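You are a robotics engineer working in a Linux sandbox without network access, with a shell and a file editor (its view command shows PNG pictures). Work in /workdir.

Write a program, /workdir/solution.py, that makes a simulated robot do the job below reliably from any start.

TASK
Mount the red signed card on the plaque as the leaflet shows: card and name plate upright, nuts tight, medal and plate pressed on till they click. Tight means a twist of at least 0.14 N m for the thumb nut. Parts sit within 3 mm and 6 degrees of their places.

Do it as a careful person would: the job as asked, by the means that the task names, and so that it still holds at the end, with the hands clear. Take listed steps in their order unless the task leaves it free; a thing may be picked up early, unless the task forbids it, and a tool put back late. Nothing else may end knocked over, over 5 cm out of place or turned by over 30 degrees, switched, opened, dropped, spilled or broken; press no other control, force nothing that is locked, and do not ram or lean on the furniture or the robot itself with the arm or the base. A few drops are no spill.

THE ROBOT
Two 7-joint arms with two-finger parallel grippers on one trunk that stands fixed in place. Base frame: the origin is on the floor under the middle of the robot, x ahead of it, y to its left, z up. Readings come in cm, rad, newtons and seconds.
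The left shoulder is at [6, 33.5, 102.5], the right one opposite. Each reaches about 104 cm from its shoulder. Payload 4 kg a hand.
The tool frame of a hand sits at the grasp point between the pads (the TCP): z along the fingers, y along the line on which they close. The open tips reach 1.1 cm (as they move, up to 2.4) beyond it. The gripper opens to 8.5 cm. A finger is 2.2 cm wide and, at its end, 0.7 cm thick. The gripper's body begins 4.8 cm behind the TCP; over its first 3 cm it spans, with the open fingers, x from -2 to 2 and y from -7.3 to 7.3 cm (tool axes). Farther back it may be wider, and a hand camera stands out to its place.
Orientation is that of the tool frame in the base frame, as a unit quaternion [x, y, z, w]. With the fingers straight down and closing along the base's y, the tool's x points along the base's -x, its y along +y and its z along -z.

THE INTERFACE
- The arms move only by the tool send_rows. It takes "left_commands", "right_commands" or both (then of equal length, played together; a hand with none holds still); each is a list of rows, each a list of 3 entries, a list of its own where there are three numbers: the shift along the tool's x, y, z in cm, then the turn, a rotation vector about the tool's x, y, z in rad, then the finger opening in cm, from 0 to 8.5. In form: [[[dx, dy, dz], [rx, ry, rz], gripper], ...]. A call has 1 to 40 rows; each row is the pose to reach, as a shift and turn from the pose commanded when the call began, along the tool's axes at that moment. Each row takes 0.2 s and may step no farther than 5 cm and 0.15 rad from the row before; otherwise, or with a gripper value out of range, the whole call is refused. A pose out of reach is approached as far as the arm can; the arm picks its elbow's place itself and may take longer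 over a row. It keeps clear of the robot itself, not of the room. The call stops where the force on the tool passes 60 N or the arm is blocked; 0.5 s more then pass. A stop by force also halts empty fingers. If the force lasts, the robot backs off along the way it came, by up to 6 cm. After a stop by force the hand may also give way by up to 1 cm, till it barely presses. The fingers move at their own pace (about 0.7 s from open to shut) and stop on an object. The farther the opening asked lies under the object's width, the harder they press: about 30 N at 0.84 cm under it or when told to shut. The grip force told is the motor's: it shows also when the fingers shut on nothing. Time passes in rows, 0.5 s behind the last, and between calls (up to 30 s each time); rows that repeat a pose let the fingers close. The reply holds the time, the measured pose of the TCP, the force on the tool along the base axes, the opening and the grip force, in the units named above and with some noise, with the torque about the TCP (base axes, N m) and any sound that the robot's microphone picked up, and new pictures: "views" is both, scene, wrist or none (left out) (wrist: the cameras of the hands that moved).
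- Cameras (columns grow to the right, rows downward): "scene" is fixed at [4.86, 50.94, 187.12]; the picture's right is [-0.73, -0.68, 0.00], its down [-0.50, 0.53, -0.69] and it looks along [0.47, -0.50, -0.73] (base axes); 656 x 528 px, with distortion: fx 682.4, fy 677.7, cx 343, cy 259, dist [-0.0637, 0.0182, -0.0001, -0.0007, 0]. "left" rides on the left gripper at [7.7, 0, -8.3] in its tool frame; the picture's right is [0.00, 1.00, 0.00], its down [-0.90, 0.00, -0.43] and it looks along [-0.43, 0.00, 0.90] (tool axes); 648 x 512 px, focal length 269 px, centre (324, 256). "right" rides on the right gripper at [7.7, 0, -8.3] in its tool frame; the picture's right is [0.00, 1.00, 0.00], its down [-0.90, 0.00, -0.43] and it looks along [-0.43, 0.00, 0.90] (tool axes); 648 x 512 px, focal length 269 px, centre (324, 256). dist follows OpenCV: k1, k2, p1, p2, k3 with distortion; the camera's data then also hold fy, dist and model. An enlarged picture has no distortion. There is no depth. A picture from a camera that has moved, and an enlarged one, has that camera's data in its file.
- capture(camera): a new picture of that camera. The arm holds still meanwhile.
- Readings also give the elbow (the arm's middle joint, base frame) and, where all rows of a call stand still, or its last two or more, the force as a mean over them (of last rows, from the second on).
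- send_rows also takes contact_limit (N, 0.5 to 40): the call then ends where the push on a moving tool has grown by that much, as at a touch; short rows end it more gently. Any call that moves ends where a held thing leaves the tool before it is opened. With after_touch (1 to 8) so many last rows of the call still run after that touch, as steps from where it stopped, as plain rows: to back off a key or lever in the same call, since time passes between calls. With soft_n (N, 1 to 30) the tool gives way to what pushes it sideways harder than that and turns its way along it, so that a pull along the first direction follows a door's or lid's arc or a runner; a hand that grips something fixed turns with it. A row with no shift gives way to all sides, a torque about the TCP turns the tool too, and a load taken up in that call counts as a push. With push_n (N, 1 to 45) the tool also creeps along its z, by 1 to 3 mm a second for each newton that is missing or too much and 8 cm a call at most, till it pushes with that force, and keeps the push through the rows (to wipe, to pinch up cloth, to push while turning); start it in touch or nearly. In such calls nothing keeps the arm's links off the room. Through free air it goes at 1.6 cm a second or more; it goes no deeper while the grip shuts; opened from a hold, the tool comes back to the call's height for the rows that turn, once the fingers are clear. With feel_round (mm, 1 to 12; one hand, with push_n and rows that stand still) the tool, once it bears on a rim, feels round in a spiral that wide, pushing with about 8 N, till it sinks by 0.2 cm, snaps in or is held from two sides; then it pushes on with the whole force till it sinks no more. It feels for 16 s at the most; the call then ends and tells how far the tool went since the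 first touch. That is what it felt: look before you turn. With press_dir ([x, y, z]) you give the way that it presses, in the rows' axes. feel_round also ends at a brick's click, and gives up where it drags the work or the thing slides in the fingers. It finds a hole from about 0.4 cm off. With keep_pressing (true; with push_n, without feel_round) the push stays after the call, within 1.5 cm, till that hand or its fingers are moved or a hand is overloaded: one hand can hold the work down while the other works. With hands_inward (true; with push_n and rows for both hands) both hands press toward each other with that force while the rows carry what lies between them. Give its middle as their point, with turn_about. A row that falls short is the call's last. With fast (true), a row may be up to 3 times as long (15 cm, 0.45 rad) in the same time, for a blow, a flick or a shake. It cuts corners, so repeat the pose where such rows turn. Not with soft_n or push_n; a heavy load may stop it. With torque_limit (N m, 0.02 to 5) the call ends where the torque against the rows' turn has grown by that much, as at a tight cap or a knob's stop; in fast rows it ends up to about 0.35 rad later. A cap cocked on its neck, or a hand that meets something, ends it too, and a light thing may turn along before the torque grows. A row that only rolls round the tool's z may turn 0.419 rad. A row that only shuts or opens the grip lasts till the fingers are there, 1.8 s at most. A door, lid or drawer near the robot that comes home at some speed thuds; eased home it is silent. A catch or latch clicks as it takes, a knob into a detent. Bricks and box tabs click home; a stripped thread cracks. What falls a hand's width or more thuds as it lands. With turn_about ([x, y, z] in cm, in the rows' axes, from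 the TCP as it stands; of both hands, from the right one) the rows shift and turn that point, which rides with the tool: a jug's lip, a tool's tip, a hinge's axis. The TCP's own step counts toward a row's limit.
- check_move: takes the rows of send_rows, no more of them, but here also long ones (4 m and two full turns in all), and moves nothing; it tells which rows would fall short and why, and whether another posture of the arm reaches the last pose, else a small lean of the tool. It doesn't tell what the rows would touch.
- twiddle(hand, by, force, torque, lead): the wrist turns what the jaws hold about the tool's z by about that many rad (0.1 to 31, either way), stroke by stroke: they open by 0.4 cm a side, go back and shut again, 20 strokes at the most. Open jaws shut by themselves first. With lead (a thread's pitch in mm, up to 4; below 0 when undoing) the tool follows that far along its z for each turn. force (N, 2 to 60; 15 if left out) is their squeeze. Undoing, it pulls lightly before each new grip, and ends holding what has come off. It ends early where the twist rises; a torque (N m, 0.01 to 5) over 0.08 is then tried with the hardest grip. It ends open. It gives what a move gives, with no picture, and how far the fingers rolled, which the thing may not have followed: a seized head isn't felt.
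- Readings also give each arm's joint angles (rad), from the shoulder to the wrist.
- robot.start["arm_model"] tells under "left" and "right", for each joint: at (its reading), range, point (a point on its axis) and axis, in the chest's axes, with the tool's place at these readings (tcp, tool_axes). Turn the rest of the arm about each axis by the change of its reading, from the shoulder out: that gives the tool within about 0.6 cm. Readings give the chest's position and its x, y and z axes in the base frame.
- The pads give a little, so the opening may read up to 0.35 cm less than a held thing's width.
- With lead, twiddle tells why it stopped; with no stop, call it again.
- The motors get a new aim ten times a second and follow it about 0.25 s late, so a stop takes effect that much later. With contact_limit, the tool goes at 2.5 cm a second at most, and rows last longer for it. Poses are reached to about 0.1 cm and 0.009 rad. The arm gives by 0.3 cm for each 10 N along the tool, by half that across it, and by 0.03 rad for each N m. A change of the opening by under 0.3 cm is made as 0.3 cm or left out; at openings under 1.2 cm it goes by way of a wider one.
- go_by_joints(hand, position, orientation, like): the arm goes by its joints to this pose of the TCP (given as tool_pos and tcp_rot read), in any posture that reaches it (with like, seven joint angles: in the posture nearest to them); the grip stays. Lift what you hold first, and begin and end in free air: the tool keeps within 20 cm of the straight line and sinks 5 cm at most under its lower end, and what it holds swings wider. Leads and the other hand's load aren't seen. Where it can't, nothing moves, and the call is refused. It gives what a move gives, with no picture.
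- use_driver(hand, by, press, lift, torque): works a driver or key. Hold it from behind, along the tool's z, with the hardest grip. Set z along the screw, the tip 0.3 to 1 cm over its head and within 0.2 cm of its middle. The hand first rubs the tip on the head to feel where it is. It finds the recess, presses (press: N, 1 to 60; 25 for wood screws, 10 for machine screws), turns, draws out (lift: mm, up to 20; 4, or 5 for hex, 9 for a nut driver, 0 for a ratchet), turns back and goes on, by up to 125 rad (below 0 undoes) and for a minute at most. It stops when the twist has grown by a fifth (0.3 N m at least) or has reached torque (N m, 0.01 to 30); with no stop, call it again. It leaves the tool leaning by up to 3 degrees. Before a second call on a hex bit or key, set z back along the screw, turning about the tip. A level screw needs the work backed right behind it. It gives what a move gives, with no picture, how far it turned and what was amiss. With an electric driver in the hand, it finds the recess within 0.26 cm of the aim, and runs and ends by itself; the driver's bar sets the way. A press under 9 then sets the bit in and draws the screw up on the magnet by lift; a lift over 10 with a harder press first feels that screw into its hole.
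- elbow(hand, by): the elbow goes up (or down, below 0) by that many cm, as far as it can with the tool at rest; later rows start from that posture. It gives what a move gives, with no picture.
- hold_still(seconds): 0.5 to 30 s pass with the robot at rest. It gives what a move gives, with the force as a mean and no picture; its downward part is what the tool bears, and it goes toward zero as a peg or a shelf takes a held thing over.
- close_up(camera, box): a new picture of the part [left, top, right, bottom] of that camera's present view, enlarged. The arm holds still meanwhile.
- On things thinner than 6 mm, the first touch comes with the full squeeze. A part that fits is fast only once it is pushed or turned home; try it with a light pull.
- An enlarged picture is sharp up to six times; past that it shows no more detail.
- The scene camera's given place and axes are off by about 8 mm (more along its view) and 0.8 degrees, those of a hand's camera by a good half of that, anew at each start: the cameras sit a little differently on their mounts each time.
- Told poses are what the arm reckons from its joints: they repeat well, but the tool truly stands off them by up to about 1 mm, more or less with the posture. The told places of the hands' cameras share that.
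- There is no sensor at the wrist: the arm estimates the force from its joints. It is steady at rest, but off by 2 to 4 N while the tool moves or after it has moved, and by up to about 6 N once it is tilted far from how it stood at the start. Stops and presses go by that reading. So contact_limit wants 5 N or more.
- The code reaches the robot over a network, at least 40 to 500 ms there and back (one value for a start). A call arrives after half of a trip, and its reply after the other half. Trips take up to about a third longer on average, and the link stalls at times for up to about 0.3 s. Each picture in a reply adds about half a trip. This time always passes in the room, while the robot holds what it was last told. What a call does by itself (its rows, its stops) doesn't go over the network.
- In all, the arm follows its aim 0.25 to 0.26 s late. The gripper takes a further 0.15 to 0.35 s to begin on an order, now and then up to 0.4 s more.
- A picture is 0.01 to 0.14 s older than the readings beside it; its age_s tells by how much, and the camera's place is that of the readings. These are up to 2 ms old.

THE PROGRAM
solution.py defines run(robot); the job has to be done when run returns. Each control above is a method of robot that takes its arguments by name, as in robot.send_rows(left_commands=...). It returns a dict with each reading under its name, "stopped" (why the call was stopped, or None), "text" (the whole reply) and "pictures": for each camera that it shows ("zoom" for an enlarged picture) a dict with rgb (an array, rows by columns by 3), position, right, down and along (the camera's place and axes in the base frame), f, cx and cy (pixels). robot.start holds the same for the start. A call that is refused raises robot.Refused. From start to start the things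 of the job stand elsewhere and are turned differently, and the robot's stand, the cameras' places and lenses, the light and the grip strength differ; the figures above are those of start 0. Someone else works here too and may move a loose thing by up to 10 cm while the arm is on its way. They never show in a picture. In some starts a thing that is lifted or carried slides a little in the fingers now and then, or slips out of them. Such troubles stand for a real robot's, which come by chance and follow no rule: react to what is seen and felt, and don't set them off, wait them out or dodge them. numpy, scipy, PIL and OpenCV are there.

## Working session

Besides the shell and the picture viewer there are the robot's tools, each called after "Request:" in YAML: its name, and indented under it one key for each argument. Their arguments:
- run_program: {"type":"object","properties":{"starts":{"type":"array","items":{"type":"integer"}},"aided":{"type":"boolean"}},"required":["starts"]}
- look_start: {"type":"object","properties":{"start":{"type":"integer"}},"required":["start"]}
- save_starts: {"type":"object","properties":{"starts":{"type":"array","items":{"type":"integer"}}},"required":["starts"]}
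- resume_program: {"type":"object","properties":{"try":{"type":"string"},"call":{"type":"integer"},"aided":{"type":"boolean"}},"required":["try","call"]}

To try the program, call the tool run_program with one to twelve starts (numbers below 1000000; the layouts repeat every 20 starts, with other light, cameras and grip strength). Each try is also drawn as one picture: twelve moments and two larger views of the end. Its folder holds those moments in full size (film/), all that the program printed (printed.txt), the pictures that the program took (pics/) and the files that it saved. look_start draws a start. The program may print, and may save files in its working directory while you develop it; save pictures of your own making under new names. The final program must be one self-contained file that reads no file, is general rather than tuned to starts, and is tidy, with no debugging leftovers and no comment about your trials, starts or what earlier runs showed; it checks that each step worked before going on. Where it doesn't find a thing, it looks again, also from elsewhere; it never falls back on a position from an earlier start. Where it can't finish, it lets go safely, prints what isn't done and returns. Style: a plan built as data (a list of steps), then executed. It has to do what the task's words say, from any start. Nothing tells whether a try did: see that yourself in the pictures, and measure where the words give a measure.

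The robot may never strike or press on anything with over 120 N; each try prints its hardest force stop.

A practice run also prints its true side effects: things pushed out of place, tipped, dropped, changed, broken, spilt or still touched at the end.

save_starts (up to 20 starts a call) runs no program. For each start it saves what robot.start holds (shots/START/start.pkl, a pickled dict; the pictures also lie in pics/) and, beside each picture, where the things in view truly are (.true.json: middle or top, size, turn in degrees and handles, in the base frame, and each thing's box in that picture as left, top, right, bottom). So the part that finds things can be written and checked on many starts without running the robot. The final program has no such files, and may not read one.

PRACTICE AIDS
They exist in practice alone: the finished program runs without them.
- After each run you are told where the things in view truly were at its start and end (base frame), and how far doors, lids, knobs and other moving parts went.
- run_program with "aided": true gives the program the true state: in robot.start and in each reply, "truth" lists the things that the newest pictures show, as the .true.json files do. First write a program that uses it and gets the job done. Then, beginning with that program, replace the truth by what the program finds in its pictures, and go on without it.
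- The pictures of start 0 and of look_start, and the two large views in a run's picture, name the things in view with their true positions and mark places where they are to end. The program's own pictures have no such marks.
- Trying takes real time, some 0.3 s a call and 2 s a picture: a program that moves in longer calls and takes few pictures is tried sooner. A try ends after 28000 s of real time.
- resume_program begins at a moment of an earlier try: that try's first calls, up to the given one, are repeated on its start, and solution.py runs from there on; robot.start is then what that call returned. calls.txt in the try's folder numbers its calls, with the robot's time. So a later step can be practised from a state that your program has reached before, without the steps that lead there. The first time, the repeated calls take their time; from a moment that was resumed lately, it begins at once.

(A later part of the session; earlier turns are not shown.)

```bash
cd /workdir && cat src/40_fit.py src/50_find.py src/60_bench.py
```

```text
# ---------------------------------------------------------------------------------------------
# Fitting a shape to the edges in pictures
# ---------------------------------------------------------------------------------------------

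def find_edges(shape, pose, view, reach, hidden_by=()):
    """Search across each visible edge of the shape, up to `reach` cm to either side.

    Gives the edge points (in the shape's frame), the directions searched, how far along them an
    edge was found, and how clear it is (0 to 1).
    """
    chosen, across, tones = shape.edges(apply(inverse(pose), view.eye))
    points = apply(pose, shape.points[chosen])
    across, along = across @ pose[:3, :3].T, shape.tangents[chosen] @ pose[:3, :3].T
    seen = view.shows(view.project(points + reach * across)) & view.shows(view.project(points - reach * across))
    for other, other_pose in hidden_by:
        local = inverse(other_pose)
        seen &= other.depth(apply(local, view.eye), apply(local, points)) > -0.1
    chosen, points, across, along, tones = (array[seen] for array in (chosen, points, across, along, tones))
    if not len(chosen):
        return np.zeros((0, 3)), np.zeros((0, 3)), np.zeros(0), np.zeros(0)

    pixel = np.linalg.norm(points - view.eye, axis=1).mean() / view.focal
    step = max(0.6 * pixel, reach / 24)
    offsets = np.arange(-int(reach / step) - 6, int(reach / step) + 7) * step
    profiles = 0
    for slide in (-0.3, 0.0, 0.3):
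        spots = (points + slide * shape.spacing * along)[:, None] + offsets[:, None] * across[:, None]
        profiles += cv2.remap(view.smooth, view.project(spots).astype(np.float32), None, cv2.INTER_LINEAR)
    slopes = gaussian_filter1d(profiles, 1.3, axis=1, order=1) / (profiles.mean((1, 2), keepdims=True) + 90)
    strength = np.linalg.norm(slopes, axis=2) * (slopes.sum(2) * tones[:, None] >= 0)
    before, here, after = strength[:, 3:-5], strength[:, 4:-4], strength[:, 5:-3]
    clarity = here / (here + 0.02) * (here >= before) * (here > after)
    best = np.arange(len(here)), np.argmax(clarity * np.exp(-0.4 * (offsets[4:-4] / reach) ** 2), axis=1)
    fraction = (after - before)[best] / np.maximum(2 * (2 * here - before - after)[best], 1e-9)
    return shape.points[chosen], across, offsets[4:-4][best[1]] + step * np.clip(fraction, -1, 1), clarity[best]


@dataclass
class Fit:
    """A fitted pose, and how well the pictures bear it out (0 to 1)."""
    pose: np.ndarray
    score: float


FREE = (1.0, 1.0, 1.0, 0.3, 0.3, 0.3)
LEVEL = (1.0, 1.0, 1.0, 0.0005, 0.0005, 0.3)
SLIDING = (1.0, 1.0, 0.002, 0.0005, 0.0005, 0.3)
HELD_FIRMLY = (0.05, 0.03, 0.01, 0.01, 0.006, 0.01)
HELD_LOOSELY = (0.5, 0.03, 0.5, 0.01, 0.3, 0.01)
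FIXED = (1e-4,) * 6
FINE = (0.15, 0.1, 0.06, 0.05, 0.05)


def fit(shape, pose, views, reaches, play=FREE, axes=None, hidden_by=()):
    """Move the pose onto the edges in the views, searching less and less far.

    `play` tells how freely it may shift along and turn about the given axes (the base frame's).
    """
    frame = placed(np.eye(4) if axes is None else axes, pose[:3, 3])
    held, change, score = inverse(frame) @ pose, np.zeros(6), 0.0
    stiffness = np.diag((0.05 / np.array(play)) ** 2)
    for reach in reaches:
        found = [find_edges(shape, pose, view, reach, hidden_by) for view in views]
        points, across, offsets, clarity = map(np.concatenate, zip(*found))
        if len(points) < 12:
            return Fit(pose, 0.0)
        across = across @ frame[:3, :3]
        levers = np.c_[across, np.cross(apply(pose, points) @ frame[:3, :3] - pose[:3, 3] @ frame[:3, :3], across)]
        step = np.zeros(6)
        for slack in (1.0, 0.6, 0.4, 0.3, 0.3):
            weights = clarity ** 2 / (1 + ((offsets - levers @ step) / (slack * reach)) ** 2) ** 2
            step = np.linalg.solve(levers.T * weights @ levers + stiffness,
                                   levers.T * weights @ offsets - stiffness @ change)
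        change += step
        pose = frame @ nudge(change) @ held
        score = np.mean(clarity * np.exp(-((offsets - levers @ step) / (0.6 * reach)) ** 2))
    return Fit(pose, score)


# ---------------------------------------------------------------------------------------------
# Finding things in pictures
# ---------------------------------------------------------------------------------------------

def ramp(values, none, full):
    return np.clip((values - none) / (full - none), 0, 1)


def look_of(image, valid, scale):
    """Per pixel: how much it has of each colour, and the doubled direction of its edges."""
    image = image.astype(np.float32) / 255
    hue, purity, light = cv2.split(cv2.cvtColor(cv2.GaussianBlur(image, (0, 0), 0.6), cv2.COLOR_RGB2HSV))
    hue = (hue + 60) % 360 - 60
    plain = ramp(purity, 0.32, 0.2)
    grey = image.mean(2)
    around = cv2.morphologyEx(grey, cv2.MORPH_OPEN, np.ones((2 * int(0.3 * scale) + 3,) * 2, np.uint8))
    layers = {
        "yellow": ramp(hue, 30, 50) * ramp(hue, 64, 56) * ramp(purity, 0.15, 0.35) * ramp(light, 0.2, 0.35),
        "wood": ramp(hue, 24, 29) * ramp(hue, 62, 52) * ramp(purity, 0.2, 0.3) * ramp(light, 0.12, 0.22),
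        "walnut": ramp(hue, 0, 8) * ramp(hue, 33, 28) * ramp(purity, 0.1, 0.25) * ramp(light, 0.62, 0.5),
        "red": ramp(abs(hue), 27, 19) * ramp(purity, 0.35, 0.55),
        "green": ramp(abs(hue - 130), 50, 35) * ramp(purity, 0.12, 0.3) * ramp(light, 0.08, 0.16),
        "blue": ramp(abs(hue - 215), 30, 20) * ramp(purity, 0.3, 0.5),
        "black": ramp(light, 0.38, 0.28) * ramp(purity, 0.55, 0.35),
        "grey": plain,
        "white": plain * ramp(light, 0.5, 0.7),
        "line": plain * ramp((grey - around) / (around + 0.15), 0.03, 0.15),
    }
    logs = np.log(image + 0.1)
    slopes = cv2.Sobel(logs, -1, 1, 0) + 1j * cv2.Sobel(logs, -1, 0, 1)
    edges = (slopes ** 2).sum(2) / ((abs(slopes) ** 2).sum(2) + 0.3)
    layers["cos"], layers["sin"] = edges.real, edges.imag
    valid = cv2.erode(valid.astype(np.uint8), np.ones((3, 3), np.uint8))
    return {name: (layer * valid).astype(np.float32) for name, layer in layers.items()}


@lru_cache(maxsize=None)
def stencils(kind, detail):
    """A scale (pixels to the cm), and for each heading of the thing the weights on each layer."""
    shape = kind.shape
    scale = np.clip(detail / shape.radius, 2.0, detail / 3.5)
    half = int((1.1 * shape.radius + 1.8) * scale)
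    chosen, across, _ = shape.edges(np.array([0.01, 0.01, 500.0]))
    level = abs(shape.tangents[chosen, 2]) < 0.5
    points, across = shape.points[chosen[level], :2], across[level, 0] + 1j * across[level, 1]
    span = 2 * np.pi / kind.alike
    count = max(1, round(span * shape.radius * scale / 2.5))
    result = []
    for angle in np.arange(count) * span / count:
        to_pixels = scale * turn(z=angle)[:2, :2].T
        columns, rows = np.round(points @ to_pixels + half).astype(int).T
        edges = np.zeros((2 * half + 1,) * 2, complex)
        np.add.at(edges, (rows, columns), (across * np.exp(1j * angle)) ** 2 / len(points))
        layers = {"cos": edges.real, "sin": edges.imag}
        for colour, outline, hole, weight in kind.paint:
            area = np.zeros(edges.shape)
            for polygon, value in ((outline, 1), (hole, 0)):
                if polygon is not None:
                    cv2.fillPoly(area, [np.round(16 * (polygon @ to_pixels + half)).astype(np.int32)], value, shift=4)
            layers[colour] = layers.get(colour, 0) + weight * area / area.sum()
        result.append((angle, {name: layer.astype(np.float32) for name, layer in layers.items()}))
    return scale, result


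def sweep(kind, view, middle, extent, count=1):
    """The likeliest level poses of a thing within `extent` (x, y) of a point, at its height."""
    scale, headings = stencils(kind, 36 if max(extent) < 8 or kind is cover else 20)
    plane, border = shift(*middle), len(headings[0][1]["cos"]) // 2
    size = tuple(2 * (int(length * scale) + border) + 1 for length in extent)
    fine = int(np.ceil(7 / scale))
    layers = look_of(*view.flatten(plane, (size[0] * fine, size[1] * fine), scale * fine), scale * fine)
    layers = {name: cv2.resize(layers[name], size, interpolation=cv2.INTER_AREA) for name in headings[0][1]}
    best = angles = None
    for angle, weights in headings:
        cues = {name: cv2.matchTemplate(layers[name], stencil, cv2.TM_CCORR) for name, stencil in weights.items()}
        cues["cos"] += cues.pop("sin")
        scores = np.prod([np.maximum(cue, 0) + 0.03 for cue in cues.values()], 0) ** (1 / len(cues))
        if best is None:
            best, angles = scores, np.full(scores.shape, angle)
        angles[scores > best] = angle
        best = np.maximum(best, scores)
    found = []
    for _ in range(count):
        row, column = np.unravel_index(best.argmax(), best.shape)
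        position = on_plane(plane, size, scale, [column + border, row + border])
        found.append(Fit(shift(*position) @ turn(z=angles[row, column]), float(best[row, column])))
        cv2.circle(best, (int(column), int(row)), int(1.3 * kind.shape.radius * scale), -9.0, -1)
    return found


def lettering(pose, views):
    """How much print the plate shows where the ends of its long upper line belong."""
    patches = [cv2.remap(view.smooth, view.project(apply(pose, points))[None].astype(np.float32), None,
                         cv2.INTER_LINEAR).sum(2) for view in views for points in LONG_LINE_ENDS]
    return sum(patch.std() / (patch.mean() + 30) for patch in patches)


def best_fits(shape, poses, views, reaches, count):
    return sorted((fit(shape, pose, views, reaches) for pose in poses), key=lambda found: -found.score)[:count]


def measure_at(kind, views, near, taken):
    """The best fit of a thing that lies at about a point's height in any of its ways, and its colours' match."""
    shape, colour, poses = kind.shape, 0.0, []
    reach = np.clip(0.08 * shape.radius, 0.35, 0.6)
    for view in views:
        sightings = (sighting for sighting in sweep(kind, view, near, (3.0, 3.0), 1 + len(taken))
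                     if all(off_line(view.eye, sighting.pose[:3, 3], point) > 1.3 for point in taken))
        for sighting in islice(sightings, 1):
            colour = max(colour, sighting.score)
            guesses = [sighting.pose @ turn(z=end) @ lie @ shift(z=kind.waist if kind is nut else 0.0)
                       for end in ((0.0,) if kind.alike > 1 else (0.0, np.pi)) for lie in (np.eye(4), *kind.lies)]
            for found in best_fits(shape, guesses, [view], (reach, 0.7 * reach, 0.4 * reach, 0.1), 3):
                sight = unit(found.pose[:3, 3] - view.eye)
                poses += [shift(*sight * depth) @ found.pose for depth in (-1.6, -0.8, 0.0, 0.8, 1.6)]
    poses = [found.pose @ turn(z=twist) for found in best_fits(shape, poses, views, (reach, 0.6 * reach, 0.12), 4)
             for twist in ((-0.17, 0.0, 0.17) if kind is nut else (0.0,))]
    fits = (found for found in best_fits(shape, poses, views, FINE, len(poses))
            if all(np.linalg.norm(found.pose[:3, 3] - point) > 1.3 for point in taken))
    return next(fits, Fit(shift(*near), 0.0)), colour


def measure(kind, views, near, taken=()):
    """Fit a thing that lies near a point, or above or below it; also tell how well its colours match.

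    taken: the middles of other things like it, which are to be passed over
    """
    results = []
    for place in near + np.outer((0.0, 2.2, -2.2), UP):
        results.append(measure_at(kind, views, place, taken))
        found = results[-1][0]
        if found.score > kind.sure and abs(found.pose[2, 3] - place[2]) > 1.0:
            results.append(measure_at(kind, views, found.pose[:3, 3], taken))
        best = max((found for found, _ in results), key=lambda found: found.score)
        if best.score > 1.45 * kind.sure:
            break
    if kind is plate and lettering(best.pose @ turn(z=np.pi), views) > lettering(best.pose, views):
        best = fit(kind.shape, best.pose @ turn(z=np.pi), views, FINE)
    return best, max(colour for _, colour in results)


def calibration(kind, views, near):
    """The change of the camera's mount that makes all views show the thing in one place."""
    poses = [sweep(kind, view, near, (2.5, 2.5))[0].pose for view in views]
    poses = [fit(kind.shape, pose, [view], (0.4, 0.3, 0.2, 0.12), LEVEL).pose for pose, view in zip(poses, views)]
    for index, pose in enumerate(poses):
        poses[index] = pose @ turn(z=np.pi * round(wrap(heading(poses[0]) - heading(pose)) / np.pi))
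    anchor, change = poses[0], np.zeros(12)
    for reach in (0.12, 0.08, 0.05):
        sights = []
        for pose, view in zip(poses, views):
            pose = fit(kind.shape, pose, [view], (reach, reach)).pose
            points, across, offsets, clarity = find_edges(kind.shape, pose, view, reach)
            local = inverse(view.camera)
            normals = across @ local[:3, :3].T
            heights = np.sum(normals * apply(local @ pose, points), 1) + offsets
            sights.append((local, points, normals, heights, clarity / (1 + (2 * offsets / reach) ** 2)))

        def misses(x):
            pose, mount = anchor @ nudge(x[6:]), inverse(nudge(x[:6]))
            return np.concatenate([weights * (np.sum(normals * apply(mount @ local @ pose, points), 1) - heights)
                                   for local, points, normals, heights, weights in sights])

        change = least_squares(misses, change, loss="soft_l1", f_scale=0.01, x_scale=[1, 1, 1, 0.05, 0.05, 0.05] * 2).x
        pose, correction = anchor @ nudge(change[6:]), nudge(change[:6])
        poses = [view.camera @ inverse(view.camera @ correction) @ pose for view in views]
    return correction, min(fit(kind.shape, pose, [view], (0.08,), FIXED).score for pose, view in zip(poses, views))


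# ---------------------------------------------------------------------------------------------
# What is on the table, and how the hands get about in it
# ---------------------------------------------------------------------------------------------

@dataclass(eq=False)
class Thing:
    """A thing where it was last seen.

    seen_by, views: the arm that measured it there, and its pictures
    seat: once it is mounted, its pose on the plaque
    """
    kind: Kind
    pose: np.ndarray
    seen_by: Arm = None
    views: list = field(default_factory=list)
    seat: np.ndarray = None

    @property
    def middle(self):
        return apply(self.pose, [0, 0, self.kind.shape.low[2] / 2])

    def outline(self, margin):
        return apply(self.pose, self.kind.shape.box(margin))


class Bench:
    """The table's height, the things on it, and the bounds that the hands keep within."""

    def __init__(self):
        self.table, self.things = -np.inf, []
        self.back, self.right = np.inf, -np.inf

    def all(self, kind):
        return [thing for thing in self.things if thing.kind is kind]

    @property
    def plaque(self):
        return self.all(plaque)[0]

    def parts(self, skip=None):
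        """Shape and pose of each part that may hide something."""
        return [(thing.kind.shape, thing.pose) for thing in self.things if thing.kind.grips and thing is not skip]

    def move_plaque(self, pose):
        self.plaque.pose = pose
        for thing in self.things:
            if thing.seat is not None:
                thing.pose = pose @ thing.seat

    def keep_off_walls(self, shoulder):
        """The light tent and the wall stand beyond the things: go no farther than the hand's size past them."""
        places = np.array([thing.pose[:3, 3] for thing in self.things])
        self.back, self.right = places[:, 0].max() + 12.0, min(places[:, 1].min(), shoulder[1] - 3.0) - 12.0

    def gaps(self, points, skip=()):
        """How far each point stays from the table, the bounds and the things."""
        gaps = np.min([points[:, 2] - self.table, self.back - points[:, 0], points[:, 1] - self.right], 0)
        for thing in self.things:
            if thing not in skip:
                shape, box = thing.kind.shape, thing.outline(2.5)
                near = np.flatnonzero(points[:, 2] < box[:, 2].max())
                local = apply(inverse(thing.pose), points[near])
                inside = np.all((local > shape.low - 2.5) & (local < shape.high + 2.5), 1)
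                if inside.any():
                    gaps[near[inside]] = np.minimum(gaps[near[inside]], shape.distance(local[inside]))
        return np.minimum(gaps, 2.5)

    def surface(self, points, skip=()):
        """The height of what lies uppermost at the place of each point."""
        floor, heights = at_height(points[:, :2], self.table), np.zeros(len(points))
        for thing in self.things:
            if thing not in skip:
                local = inverse(thing.pose)
                rays = np.tile(-local[:3, 2], (len(points), 1))
                heights = np.maximum(heights, -Shape.meets(apply(local, floor), rays, thing.kind.shape.faces))
        return self.table + heights

    def resting(self, thing, pose):
        """About how a thing lies when let down from a pose: a broad one tips onto what bears it."""
        shape = thing.kind.shape
        slope, pose = (0.7, shift(*pose[:3, 3]) @ turn(z=heading(pose))) if shape.radius > 4 else (0.0, pose)
        points = apply(pose, shape.filling())
        lacks = self.surface(points, (thing,)) - points[:, 2]
        levers = np.c_[np.ones(len(points)), points[:, :2] - pose[:2, 3]]
        lift, along_x, along_y = linprog([1, 0, 0], -levers, -lacks, bounds=[(None, None), *[(-slope, slope)] * 2]).x
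        return placed(swing(UP, unit([-along_x, -along_y, 1])) @ pose, pose[:3, 3] + lift * UP)

    def is_amid(self, point):
        """Whether a point lies well within the part of the table that the plaque and the rests take up."""
        spread = np.vstack([thing.outline(0.0) for kind in (plaque, frame_rest, card_rest) for thing in self.all(kind)])
        return np.all((point > spread.min(0) + 1.5)[:2] & (point < spread.max(0) - 1.5)[:2])

    def room(self, tool, opening, skip=(), load=None):
        """Room to spare around a hand and its load (points in the tool frame); below 0 it is too tight."""
        points, margins = hand_points(round(opening, 1))
        room = np.min(self.gaps(apply(tool, points), skip) - margins)
        return room if load is None else min(room, self.gaps(apply(tool, load), skip).min())

    def route(self, arm, goal, opening):
        """A clear path between two poses in free air: straight, or as low as may be over the things."""
        skip, load, points = (), None, hand_points(round(opening, 1))[0]
        if arm.holding:
            skip, load = (arm.holding,), apply(arm.held, arm.holding.kind.shape.box(0.0, 7))
            points = np.vstack([points, load])

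        def raised(pose, height, back):
            lift = self.table + height - apply(pose, points)[:, 2].min()
            return arm.within_reach(shift(-back, 0, max(lift, 0.0)) @ pose, 2.0)

        routes = [[goal]] + [[raised(arm.pose, height, 0), raised(arm.pose, height, back),
                              raised(goal, height, back), raised(goal, height, 0), goal]
                             for heights in ((3.4, 4.5, 5.7, 6.6), (10.0, 14.0), (28.0,))
                             for back in (0, 4, 8, 14) for height in heights]
        wanted = min(0.8, *(self.room(end, opening, skip, load) - 0.1 for end in (arm.pose, goal)))
        spare = min(1.0, *(arm.posture(end)[0] - 0.2 for end in (arm.pose, goal)))
        for stops in routes:
            legs = [(a, b) for a, b in zip([arm.pose] + stops, stops) if not np.allclose(a, b, atol=0.01)]
            probes = [pose for leg in legs for pose in arm.line(*leg, step=1.0)]
            if all(arm.posture(pose)[0] > spare and self.room(pose, opening, skip, load) > wanted for pose in probes):
                step = 3.0 if arm.holding else 4.5
                return [pose for a, b in legs for pose in arm.line(a, b, step) + [b]] or [goal]
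        raise Setback("there is no clear way for the hand")

    def vantage(self, arm, target, height, aside):
        """A tool pose in free air from which the camera looks down on a point."""
        outward = np.arctan2(*(target - arm.shoulder)[1::-1])
        tool = pointing_down(target, outward) @ turn(y=0.35)
        eye = apply(shift(*target) @ turn(z=outward), [0.0, aside, height])
        tool = arm.within_reach(placed(tool, eye - tool[:3, :3] @ arm.mount[:3, 3]))
        for _ in range(20):
            if self.room(tool, MAX_OPENING) > 1.0:
                break
            tool = arm.within_reach(shift(-0.4, 0.2, 0.5) @ tool)
        return tool


class Motion:
    """Takes the hands about in free air; one works over the table while the other waits aside."""

    def __init__(self, robot, bench):
        self.bench = bench
        self.arms = [Arm(robot, name) for name in ("left", "right")]

    def nearest(self, point):
        return min(self.arms, key=lambda arm: np.linalg.norm(point - arm.shoulder))

    @staticmethod
    def waiting_place(arm):
        return pointing_down(arm.shoulder + [21, 0, 17], 0.0)

    def get_ready(self):
        """Bring both hands in front of their shoulders, elbows up and wrists unwound."""
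        for arm in self.arms:
            home = self.waiting_place(arm)
            if abs(arm.position[1]) > abs(home[1, 3]) + 2.5:
                inside = [min(arm.position[0], 33.0), home[1, 3], max(arm.position[2], home[2, 3])]
                arm.move(arm.rolled_to(placed(arm.pose, inside), np.clip(arm.roll, -2.8, 2.8)))
            try:
                arm.unwind(home)
            except Setback:
                arm.move(home)
            if np.linalg.norm(arm.position - home[:3, 3]) > 1.0:
                raise Setback(f"the {arm.name} hand did not get to its waiting place")

    def park(self, arm):
        home = self.waiting_place(arm)
        if np.linalg.norm(arm.position - home[:3, 3]) > 1.0:
            self.travel(arm, home, arm.grip)

    def go(self, arm, goal, opening=MAX_OPENING):
        for other in self.arms:
            if other is not arm:
                self.park(other)
        self.travel(arm, goal, arm.grip if arm.holding else opening)

    def travel(self, arm, goal, opening):
        for _ in range(2):
            if not arm.follow(self.bench.route(arm, goal, opening), opening):
                arm.rest()
                raise Setback(f"the {arm.holding.kind.name} has slipped out of the fingers"
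                              if arm.holding and not arm.grips() else f"the {arm.name} hand was stopped on its way")
            arm.raise_elbow()
            if np.all(np.less(apart(arm.measured, goal), (0.6, 0.05))):
                return
            dbg('SHORT', arm.name, goal, arm.pose, arm.joints, arm.posture(goal))  #DBG
        raise Setback(f"the {arm.name} hand fell short of its goal")
```

```bash
cd /workdir && cat src/70_eyes.py src/80_grasps.py
```

```text
# ---------------------------------------------------------------------------------------------
# Looking
# ---------------------------------------------------------------------------------------------

# Places of a hand's camera for looking over the table, from its shoulder: ahead, inward, up.
STATIONS = (((32, 0, 38), (32, 22, 38)), ((40, -2, 36), (40, 15, 36), (25, 12, 36)))
# Poses for calibrating a camera: the wrist's roll, then the tool's shift (x, y) and turn (x, y).
CALIBRATION_POSES = ((-2.1, 0, 0, 0, 0), (0, 0, 0, 0, 0), (0, -3, 0, 0, 0.4),
                     (0, -3, -5, 0.3, 0.15), (0, -3, 5, -0.3, 0.15), (2.1, 0, 0, 0, 0))
LEAST_COLOUR = 0.24
NEAREST = 29.0       # the table begins no nearer to the robot than this


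class Eyes:
    """Finds things with the hands' cameras and keeps the bench's record of them true."""

    def __init__(self, bench, motion):
        self.bench, self.motion = bench, motion
        self.overview = []

    def look_over(self, stations):
        self.overview = []
        for arm in self.motion.arms:
            for ahead, inward, up in stations:
                eye = arm.shoulder + [ahead, -arm.side * inward, up]
                tool = pointing_down(eye, 0.0) @ turn(y=0.44)
                self.motion.go(arm, placed(tool, eye - tool[:3, :3] @ arm.mount[:3, 3]))
                self.overview.append(arm.look(eye + corners((-15, 34), (-26, 26), (-46,))))
        dpic('overview', self.overview)  #DBG

    def overviews(self):
        """The overview at hand, if any, and then new ones from other places."""
        new = STATIONS[::-1] if self.overview else STATIONS
        if self.overview:
            yield self.overview
        for stations in new:
            self.look_over(stations)
            yield self.overview

    def is_free(self, point, view, sought):
        """Whether what shows at a point is neither a drawing on the leaflet nor another known thing."""
        for thing in self.bench.things:
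            if thing.kind is leaflet:
                local = apply(inverse(thing.pose), [view.eye, point])
                if LEAFLET.depth(local[0], local[1:])[0] < 0:
                    return False
            elif thing is not sought and (thing.kind is sought.kind or thing.kind.shape.radius < 4):
                if off_line(view.eye, point, thing.middle) < thing.kind.shape.radius + 0.3:
                    return False
        return True

    def sightings(self, sought, count):
        """Where the overview shows something like the thing sought, the likeliest place first."""
        kind, found, distinct = sought.kind, [], []
        for view in self.overview:
            middle = [view.eye[0] + 10, view.eye[1], self.bench.table + kind.height]
            found += [sighting for sighting in sweep(kind, view, middle, (26, 28), 3 * count)
                      if sighting.pose[0, 3] > NEAREST and self.is_free(sighting.pose[:3, 3], view, sought)]
        for sighting in sorted(found, key=lambda sighting: -sighting.score):
            if sighting.score > 0.15 and all(np.linalg.norm((sighting.pose - other.pose)[:3, 3]) > 2.0
                                             for other in distinct):
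                distinct.append(sighting)
        return distinct[:count]

    def find_table(self):
        """The plaque's rough pose, which gives the table's height."""
        for views in self.overviews():
            inner = sorted(views, key=lambda view: abs(view.eye[1]))[:2]
            guess = max((sweep(plaque, view, view.eye + [10, 0, -drop], (26, 28))[0]
                         for view in inner for drop in range(32, 62, 4)), key=lambda sighting: sighting.score)
            found = fit(PLAQUE, guess.pose, views, (2.0, 1.5, 1.0, 0.8, 0.8), LEVEL)
            dbg('table', guess.score, guess.pose, found.score, found.pose)  #DBG
            if guess.score > 0.35 and found.score > plaque.sure:
                self.bench.table = found.pose[2, 3] - plaque.height
                self.bench.things = [Thing(plaque, found.pose)]
                return
        raise Setback("the plaque is not to be seen")

    def find_fixture(self, kind):
        """The leaflet or a rest: these are only to be kept clear of, so the overview will do."""
        self.bench.things = [thing for thing in self.bench.things if thing.kind is not kind]
        probe, lean = (leaflet_foot, turn(x=LEAFLET_SLOPE)) if kind is leaflet else (kind, np.eye(4))
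        for views in self.overviews():
            fits = [(sighting.score, fit(kind.shape, sighting.pose @ lean, views, (1.2, 0.9, 0.6, 0.6), SLIDING))
                    for sighting in self.sightings(Thing(probe, np.eye(4)), 4)]
            dbg('fixture', kind.name, *[_f(c) + '/' + _f(f.score) + _f(f.pose) for c, f in fits[:3]])  #DBG
            fits = [(colour * found.score ** 2, found.pose) for colour, found in fits if found.score > kind.sure]
            if fits:
                self.bench.things.append(Thing(kind, max(fits, key=lambda pair: pair[0])[1]))
                return
        raise Setback(f"the {kind.name} is not to be seen")

    def calibrate(self, arm):
        """Find how the camera truly sits on the hand, from views all round a flat thing with sharp edges."""
        for _ in self.overviews():
            targets = [(rank, np.linalg.norm(sighting.pose[:3, 3] - arm.shoulder), kind, sighting.pose[:3, 3])
                       for kind in (cover, card)
                       for rank, sighting in enumerate(self.sightings(Thing(kind, np.eye(4)), 2))]
            for _, distance, kind, point in sorted(targets, key=lambda target: target[:2]):
                if distance > 75:
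                    continue
                above, views = arm.within_reach(pointing_down(point + 12 * UP, 0.0), 5.0), []
                for roll, x, y, about_x, about_y in CALIBRATION_POSES:
                    tool = arm.rolled_to(above, roll) @ shift(x, y) @ turn(about_x, about_y)
                    self.motion.go(arm, arm.within_reach(tool))
                    views.append(arm.look(point + at_height(disc(kind.shape.radius + 2.5), 0)))
                correction, score = calibration(kind, views, point)
                dbg('calibrate', arm.name, kind.name, point, score, correction[:3, 3], np.degrees(rotvec(correction)))  #DBG
                if score > kind.sure and np.linalg.norm(correction[:3, 3]) < 2.5:
                    arm.mount = arm.mount @ correction
                    return
                dpic('calfail', views)  #DBG
        raise Setback(f"the {arm.name} camera could not be calibrated")

    def close_views(self, arm, kind, point):
        """Two enlarged views down on a point, one from either side."""
        radius, views = kind.shape.radius, []
        height = 16.0 + 0.65 * radius
        tools = [self.bench.vantage(arm, point, height, side * 0.28 * height) for side in (-1, 1)]
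        for tool in sorted(tools, key=lambda tool: np.linalg.norm(tool[:3, 3] - arm.position)):
            self.motion.go(arm, tool)
            views.append(arm.look(point + at_height(disc(radius + 2.0), 0)))
        return views

    def inspect(self, thing, point, arm=None):
        """Look closely at a place; if the thing lies there or close by, take down its pose."""
        kind = thing.kind
        taken = [other.middle for other in self.bench.all(kind)
                 if other is not thing and np.linalg.norm((other.middle - point)[:2]) < 8.0]
        for _ in range(2):
            looker = arm or self.motion.nearest(point)
            views = self.close_views(looker, kind, point)
            found, colour = measure(kind, views, point, taken)
            above = apply(found.pose, kind.shape.hull)[:, 2].min() - self.bench.table
            dbg('inspect', looker.name, kind.name, point, '->', found.pose, 'fit', found.score, 'colour', colour, 'above', above)  #DBG
            dpic('inspect ' + kind.name, views, (kind.name, found.pose))  #DBG
            if found.score < 0.6 * kind.sure or colour < LEAST_COLOUR or not -1.5 < above < 6.0:
                return False
            if np.linalg.norm((found.pose[:3, 3] - point)[:2]) < 2.0:
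                break
            point = found.pose[:3, 3]
        if found.score > kind.sure:
            thing.pose, thing.seen_by, thing.views = found.pose, looker, views
        return found.score > kind.sure

    def search(self, thing):
        """Look all over the table for a thing, and then closely at each place that may be it."""
        for _ in self.overviews():
            for sighting in self.sightings(thing, 4):
                dbg('sighting', thing.kind.name, sighting.score, sighting.pose)  #DBG
                if self.inspect(thing, sighting.pose[:3, 3]):
                    return thing
        raise Setback(f"the {thing.kind.name} is not to be seen")

    def locate(self, thing, arm=None):
        """Measure a thing afresh; search for it if it is no longer where it was."""
        if not self.inspect(thing, thing.middle + 0.4 * UP, arm):
            self.overview = []
            self.search(thing)

    def locate_plaque(self, arm):
        """Measure the plaque with this arm's camera; what is mounted on it goes along."""
        board = self.bench.plaque
        for _ in range(3):
            views = self.close_views(arm, plaque, board.pose[:3, 3])
            found = fit(PLAQUE, board.pose, views, (0.3, 0.2, *FINE), LEVEL, hidden_by=self.bench.parts())
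            dbg('plaque', arm.name, found.pose, found.score)  #DBG
            if board.views and found.score > plaque.sure:
                self.bench.move_plaque(found.pose)
                board.seen_by, board.views = arm, views
                return
            self.locate(board, arm)
            self.bench.move_plaque(board.pose)
        raise Setback("the plaque could not be measured")

    def confirm(self, arm, thing, play=FREE, hidden_by=()):
        """One more look at a thing, from where the hand is: refine its pose, or tell that it has moved."""
        shape, view = thing.kind.shape, arm.look(thing.outline(0.6))
        found = fit(shape, thing.pose, thing.views + [view], FINE, play, hidden_by=hidden_by)
        score = fit(shape, found.pose, [view], (0.1, 0.08), FIXED, hidden_by=hidden_by).score
        dbg('confirm', thing.kind.name, (found.pose - thing.pose)[:3, 3], np.degrees(rotvec(inverse(thing.pose) @ found.pose)), 'joint', found.score, 'own', score)  #DBG
        dpic('confirm ' + thing.kind.name, thing.views + [view], (thing.kind.name, found.pose))  #DBG
        if score < 0.7 * thing.kind.sure:
            thing.seen_by = None
            raise Setback(f"the {thing.kind.name} is not where it was")
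        return found.pose

    def check_hold(self, arm):
        """Measure how the thing sits between the fingers; tell whether it could be made out."""
        kind = arm.holding.kind
        view = arm.look(apply(arm.pose @ arm.held, kind.shape.box(0.7)))
        if not arm.grips():
            raise Setback(f"the {kind.name} has slipped out of the fingers")
        tool, pad = view.tool, shift(z=tip_reach(arm.opening) - 0.3)
        firm = fit(kind.shape, tool @ arm.held, [view], FINE, HELD_FIRMLY, tool)
        slides = [tool @ pad @ shift(x, 0, z) @ turn(y=angle) @ inverse(pad) @ arm.held
                  for x, z, angle in product((-0.5, 0, 0.5), (0, 0.4), (-0.2, 0, 0.2))]
        loose = max((fit(kind.shape, pose, [view], (0.35, 0.25, *FINE), HELD_LOOSELY, tool) for pose in slides),
                    key=lambda found: found.score)
        found = firm if firm.score > 0.78 * loose.score else loose
        dbg('hold', kind.name, 'FIRM' if found is firm else 'SLID', *[_f(f.score) + _f((inverse(tool) @ f.pose - arm.held)[:3, 3]) + _f(np.degrees(rotvec(inverse(tool) @ f.pose @ inverse(arm.held)))[1]) for f in (firm, loose)])  #DBG
        dpic('hold ' + kind.name, [view], (kind.name, found.pose))  #DBG
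        if found.score > 0.75 * kind.sure:
            arm.held = inverse(tool) @ found.pose
        return found.score > 0.75 * kind.sure


# ---------------------------------------------------------------------------------------------
# Choosing how to take a thing, and where to bring it first if it cannot go on at once
# ---------------------------------------------------------------------------------------------

SLACK, LEAST_SLACK = 0.9, 0.5    # how much wider than a thing the fingers come and go
APPROACH = 2.4                   # the last stretch to a thing, along the fingers
DROP = 0.16                      # from how high over its seat a part may be let go
GIVE = 0.15                      # how far the fingertips may be pushed back by what a thing lies on
STEEPEST = 1.2                   # how far the hand may lean


@dataclass(eq=False)
class Transfer:
    """One way to take a thing (`held` is its pose in the tool frame) and the pose to bring it to.

    With no width, the shut fingertips press on top of it.
    """
    arm: Arm
    held: np.ndarray
    width: float
    goal: np.ndarray = None
    final: bool = False


@lru_cache(maxsize=None)
def holds(kind):
    """Every way the pads can hold a thing: how poor each is, the thing's pose in the tool frame, its width."""
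    pitches = np.arange(-24, 24) if kind is nut else np.arange(-5, 6)
    result, depth = [], kind.waist + kind.bite
    for (angle, width, span), end, pitch in product(kind.grips, (-np.pi / 2, np.pi / 2), pitches * np.pi / 24):
        for offset, along, less in product(np.unique(np.linspace(-span, span, 7)), (0.0, -0.6, 0.6), (0.0, 0.1, 0.2, 0.4)):
            if depth - less > 0.12:
                tool = (shift(z=-kind.waist) @ turn(z=angle + end) @ turn(x=np.pi) @ shift(offset) @ turn(y=pitch)
                        @ shift(along, 0, kind.bite - less - tip_reach(width)))
                result.append((0.25 * abs(offset) + 0.3 * abs(along) + less / depth, inverse(tool), width))
    return tuple(map(np.array, zip(*result)))


def cheapest_first(options, *surcharges):
    """Yield (cost, item) in the order of the cost plus the item's surcharges, worked out only as needed."""
    heap = [(cost, index, 0, item) for index, (cost, item) in enumerate(options)]
    heapq.heapify(heap)
    while heap:
        cost, index, paid, item = heapq.heappop(heap)
        if paid == len(surcharges):
            yield cost, item
        elif (extra := surcharges[paid](item)) < np.inf:
            heapq.heappush(heap, (cost + extra, index, paid + 1, item))


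def cheapest(options, *surcharges):
    return next(cheapest_first(options, *surcharges), (np.inf, None))


def lean(tool):
    """Angle between the fingers and straight down."""
    return np.arccos(np.clip(-tool[..., 2, 2], -1, 1))


def stretch(way, pose):
    """How awkward it is for the arm to hold a thing at this pose; infinite if out of reach."""
    tool = pose @ inverse(way.held)
    postures = [way.arm.posture(stop) for stop in (tool, tool @ shift(z=-1.0))]
    spare, bends, rolls = min(posture[0] for posture in postures), *np.abs(postures).T[1:]
    if spare < 0.1 or bends.min() < 0.35 or bends.max() > 2.0 or rolls.max() > WRIST_ROLL_LIMIT:
        return np.inf
    return (0.1 * max(0.0, 6.0 - spare) + 0.8 * max(0.0, 2.0 - spare) + 0.4 * max(0.0, rolls.max() - 2.0)
            + 0.01 * rolls.max() + 0.003 * np.linalg.norm(tool[:3, 3] - way.arm.shoulder))


class Planner:
    """Weighs the ways of taking a thing by the arms' reach and the room around the hand."""

    def __init__(self, bench, arms):
        self.bench, self.arms = bench, arms

    def tightness(self, thing, way, pose, give=GIVE):
        """How cramped the hand is when it holds the thing at this pose; infinite if it does not fit in."""
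        def room(back, slack):
            return self.bench.room(tool @ shift(z=-back), way.width + slack, (thing,))

        tool = pose @ inverse(way.held)
        stages = ((give, 0.0), (give, LEAST_SLACK), (1.2, LEAST_SLACK), (APPROACH, LEAST_SLACK))
        if any(room(*stage) < -0.02 for stage in stages):
            return np.inf
        return (2.0 * max(0.0, -room(0.0, 0.0))
                + 3.0 * max(0.0, 0.25 - min(room(back, SLACK) for back in (0.3, 1.2, APPROACH))))

    def opening_round(self, thing, tool, width):
        """How wide the fingers may open round a thing."""
        roomy = all(self.bench.room(tool @ shift(z=-back), width + SLACK, (thing,)) > 0 for back in (0.3, 1.2, APPROACH))
        return min(MAX_OPENING, width + (SLACK if roomy else LEAST_SLACK))

    def ways(self, thing, pose, slant=np.pi, offset=np.inf):
        """(cost, Transfer) for each hold that does not lean the hand too far with the thing at this pose.

        slant, offset: how askew and how far off the middle the thing may sit between the fingers
        """
        costs, helds, widths = holds(thing.kind)
        tools = pose[:3, :3] @ helds[:, :3, :3].transpose(0, 2, 1)
        usable = ((lean(tools) < STEEPEST) & (abs(tools[:, 2, 1]) < 0.62)
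                  & (lean(helds) <= slant) & (abs(helds[:, 0, 3]) <= offset))
        return [(cost + 0.1 * (arm is not thing.seen_by), Transfer(arm, held, width)) for arm in self.arms
                for cost, held, width in zip(*(values[usable] for values in (costs + 0.7 * lean(tools), helds, widths)))]

    def best_pick(self, thing, pose, ways):
        return cheapest(ways, lambda way: stretch(way, pose), lambda way: self.tightness(thing, way, pose))

    def onto_seat(self, thing, pose, seat):
        """The cost and the best way of taking a thing from a pose straight to its seat, if there is one."""
        kind = thing.kind
        goals = [seat @ turn(z=index * 2 * np.pi / kind.alike) for index in range(kind.alike)]
        ways = self.ways(thing, pose, 0.01, 0.01) if kind is nut else self.ways(thing, pose, offset=2.6)
        at_start = lru_cache(maxsize=None)(lambda way: self.tightness(thing, way, pose))
        cost, move = cheapest([(cost + 1.5 * lean(way.held), (way, goal)) for cost, way in ways for goal in goals],
                              lambda move: stretch(move[0], pose) + stretch(*move), lambda move: at_start(move[0]),
                              lambda move: self.tightness(thing, move[0], shift(z=DROP) @ move[1], 0.0))
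        return cost, move and replace(move[0], goal=move[1], final=True)

    def spots(self, thing):
        """Places on the rests where a thing can be laid, as far as they are not taken."""
        return [rest.pose @ shift(*spot) for kind, rails in ((frame_rest, FRAME_RAILS), (card_rest, CARD_RAILS))
                for rest in self.bench.all(kind)
                for spot in [*product((-6.5, -3, 0, 3, 6.5), (-6, -3.2), (0,)),
                             *at_height(np.array(rails), RAIL_HEIGHT)[:2 * (thing.kind.shape.radius > 4)]]]

    def lay_downs(self, thing, ways, sideways=False):
        """Ways to lay a thing on a rest, each with another pose that it comes to lie in."""
        shape, options, used = thing.kind.shape, [], set()
        places = [(0.01 * np.linalg.norm(spot[:3, 3] - thing.middle) - 0.3 * (spot[2, 3] - self.bench.table),
                   spot @ turn(z=angle)) for spot, angle in product(self.spots(thing), np.arange(12) * np.pi / 6)]
        tips = (np.pi / 2, -np.pi / 2) if sideways else (0.0, 0.25, -0.25) if thing.kind is nut else (0.0,)
        for (cost, way), tip in product(ways, tips):
            line = way.held[1, :3]
            released, lying = (turn(x=angle) @ turn(z=-np.arctan2(line[1], line[0])) for angle in (tip, tip * sideways))
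            released, lying = (shift(z=-apply(pose, shape.hull)[:, 2].min()) @ pose for pose in (released, lying))
            tool, (points, margins) = released @ inverse(way.held), hand_points(round(way.width, 1))
            fall = max(0.0, np.max(margins - apply(tool, points)[:, 2]))
            if lean(tool) < STEEPEST and fall < 0.45:
                cost += lean(tool) + 2.0 * fall + (0.0 if sideways else abs(tip))
                options += [(cost + far, (way, place, shift(z=fall) @ released, lying)) for far, place in places]

        def key(pose):
            return (*np.round(pose[:2, 3] / 2), *np.round(pose[:2, 2 if sideways else 0], 1))

        def crowded(move):
            _, place, _, lying = move
            if key(place @ lying) in used:
                return np.inf
            under = self.bench.surface(apply(place @ lying, shape.filling() * (1 + 0.5 / shape.radius)), (thing,))
            return 0.0 if under.max() < place[2, 3] + 0.1 else np.inf

        for _, (way, place, released, lying) in cheapest_first(
                options, lambda move: stretch(move[0], move[1] @ move[2]), crowded,
                lambda move: self.tightness(thing, move[0], move[1] @ move[2], 0.0)):
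            if key(place @ lying) not in used:
                used.add(key(place @ lying))
                yield replace(way, goal=place @ released), place @ lying

    def picks(self, thing, pose):
        """For each arm and each slant of the thing between the fingers, the best way to take it."""
        groups = {}
        for cost, way in self.ways(thing, pose):
            slant = (way.arm, way.width, *np.round(way.held[:3, 2], 2), round(way.held[0, 3], 1))
            groups.setdefault(slant, []).append((cost, way))
        return [best for group in groups.values() if (best := self.best_pick(thing, pose, group))[1]]

    def by_way_of_a_rest(self, thing, pose, seat, sideways):
        """A first move that lays the thing where it can be taken better: face up, or a nut on its side."""
        for way, lying in islice(self.lay_downs(thing, self.picks(thing, pose), sideways), 12 if sideways else 60):
            if self.by_way_of_a_rest(thing, lying, seat, False) if sideways else self.onto_seat(thing, lying, seat)[1]:
                return way
        return None

    def pressing(self, thing, goal):
        """The cost and the best way of keeping the shut fingertips on a thing while it goes to a pose."""
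        top = apply(thing.pose, [0, 0, 0])
        top = top if thing.pose[2, 2] > 0.85 else np.r_[thing.middle[:2], apply(thing.pose, thing.kind.shape.hull)[:, 2].max()]
        options = []
        for arm, angle, pitch in product(self.arms, np.arange(8) * np.pi / 4, (0.0, -0.3, 0.3, -0.6, 0.6)):
            tool = (pointing_down(top, heading(thing.pose) + angle) @ turn(y=pitch)
                    @ shift(1.1 * np.sign(pitch), 0, -tip_reach(0.0)))
            options.append((3.0 * abs(pitch) + 0.1 * abs(np.sin(2 * angle)) + 0.1 * (arm is not thing.seen_by),
                            Transfer(arm, inverse(tool) @ thing.pose, 0.0, goal)))
        return cheapest(options, lambda way: stretch(way, thing.pose) + stretch(way, goal),
                        lambda way: max(self.tightness(thing, way, between(thing.pose, goal, share))
                                        for share in np.linspace(0, 1, 5)))

    def by_dragging(self, thing):
        """A way to drag a thing that cannot be taken as it lies to where it lies flat and free."""
        def gap(pose):
            return self.bench.gaps(apply(shift(z=0.2) @ pose, thing.kind.shape.filling()), (thing,)).min()

        def goal(lying):
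            return placed(thing.pose, lying[:3, 3])

        options, wanted = [], min(0.0, gap(thing.pose) - 0.05)
        for angle in np.arange(16) * np.pi / 8:
            for length in np.arange(1, 17) / 2:
                moved = shift(length * np.cos(angle), length * np.sin(angle)) @ thing.pose
                if gap(moved) < wanted or not self.bench.is_amid(moved[:3, 3]):
                    break
                if length % 1 == 0:
                    lying = self.bench.resting(thing, moved)
                    options.append((0.12 * abs(length - 2) + 4.0 * tilt(lying), lying))
        _, lying = cheapest(options, lambda lying: self.pressing(thing, goal(lying))[0],
                            lambda lying: min(6.0, self.best_pick(thing, lying, self.ways(thing, lying, 0.01))[0]))
        return None if lying is None else self.pressing(thing, goal(lying))[1]

    def next_transfer(self, thing, seat):
        way = (self.onto_seat(thing, thing.pose, seat)[1] or self.by_way_of_a_rest(thing, thing.pose, seat, False)
               or thing.kind is nut and self.by_way_of_a_rest(thing, thing.pose, seat, True) or self.by_dragging(thing))
        if not way:
            thing.seen_by = None
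            raise Setback(f"there is no way to take the {thing.kind.name} as it lies")
        return way
```

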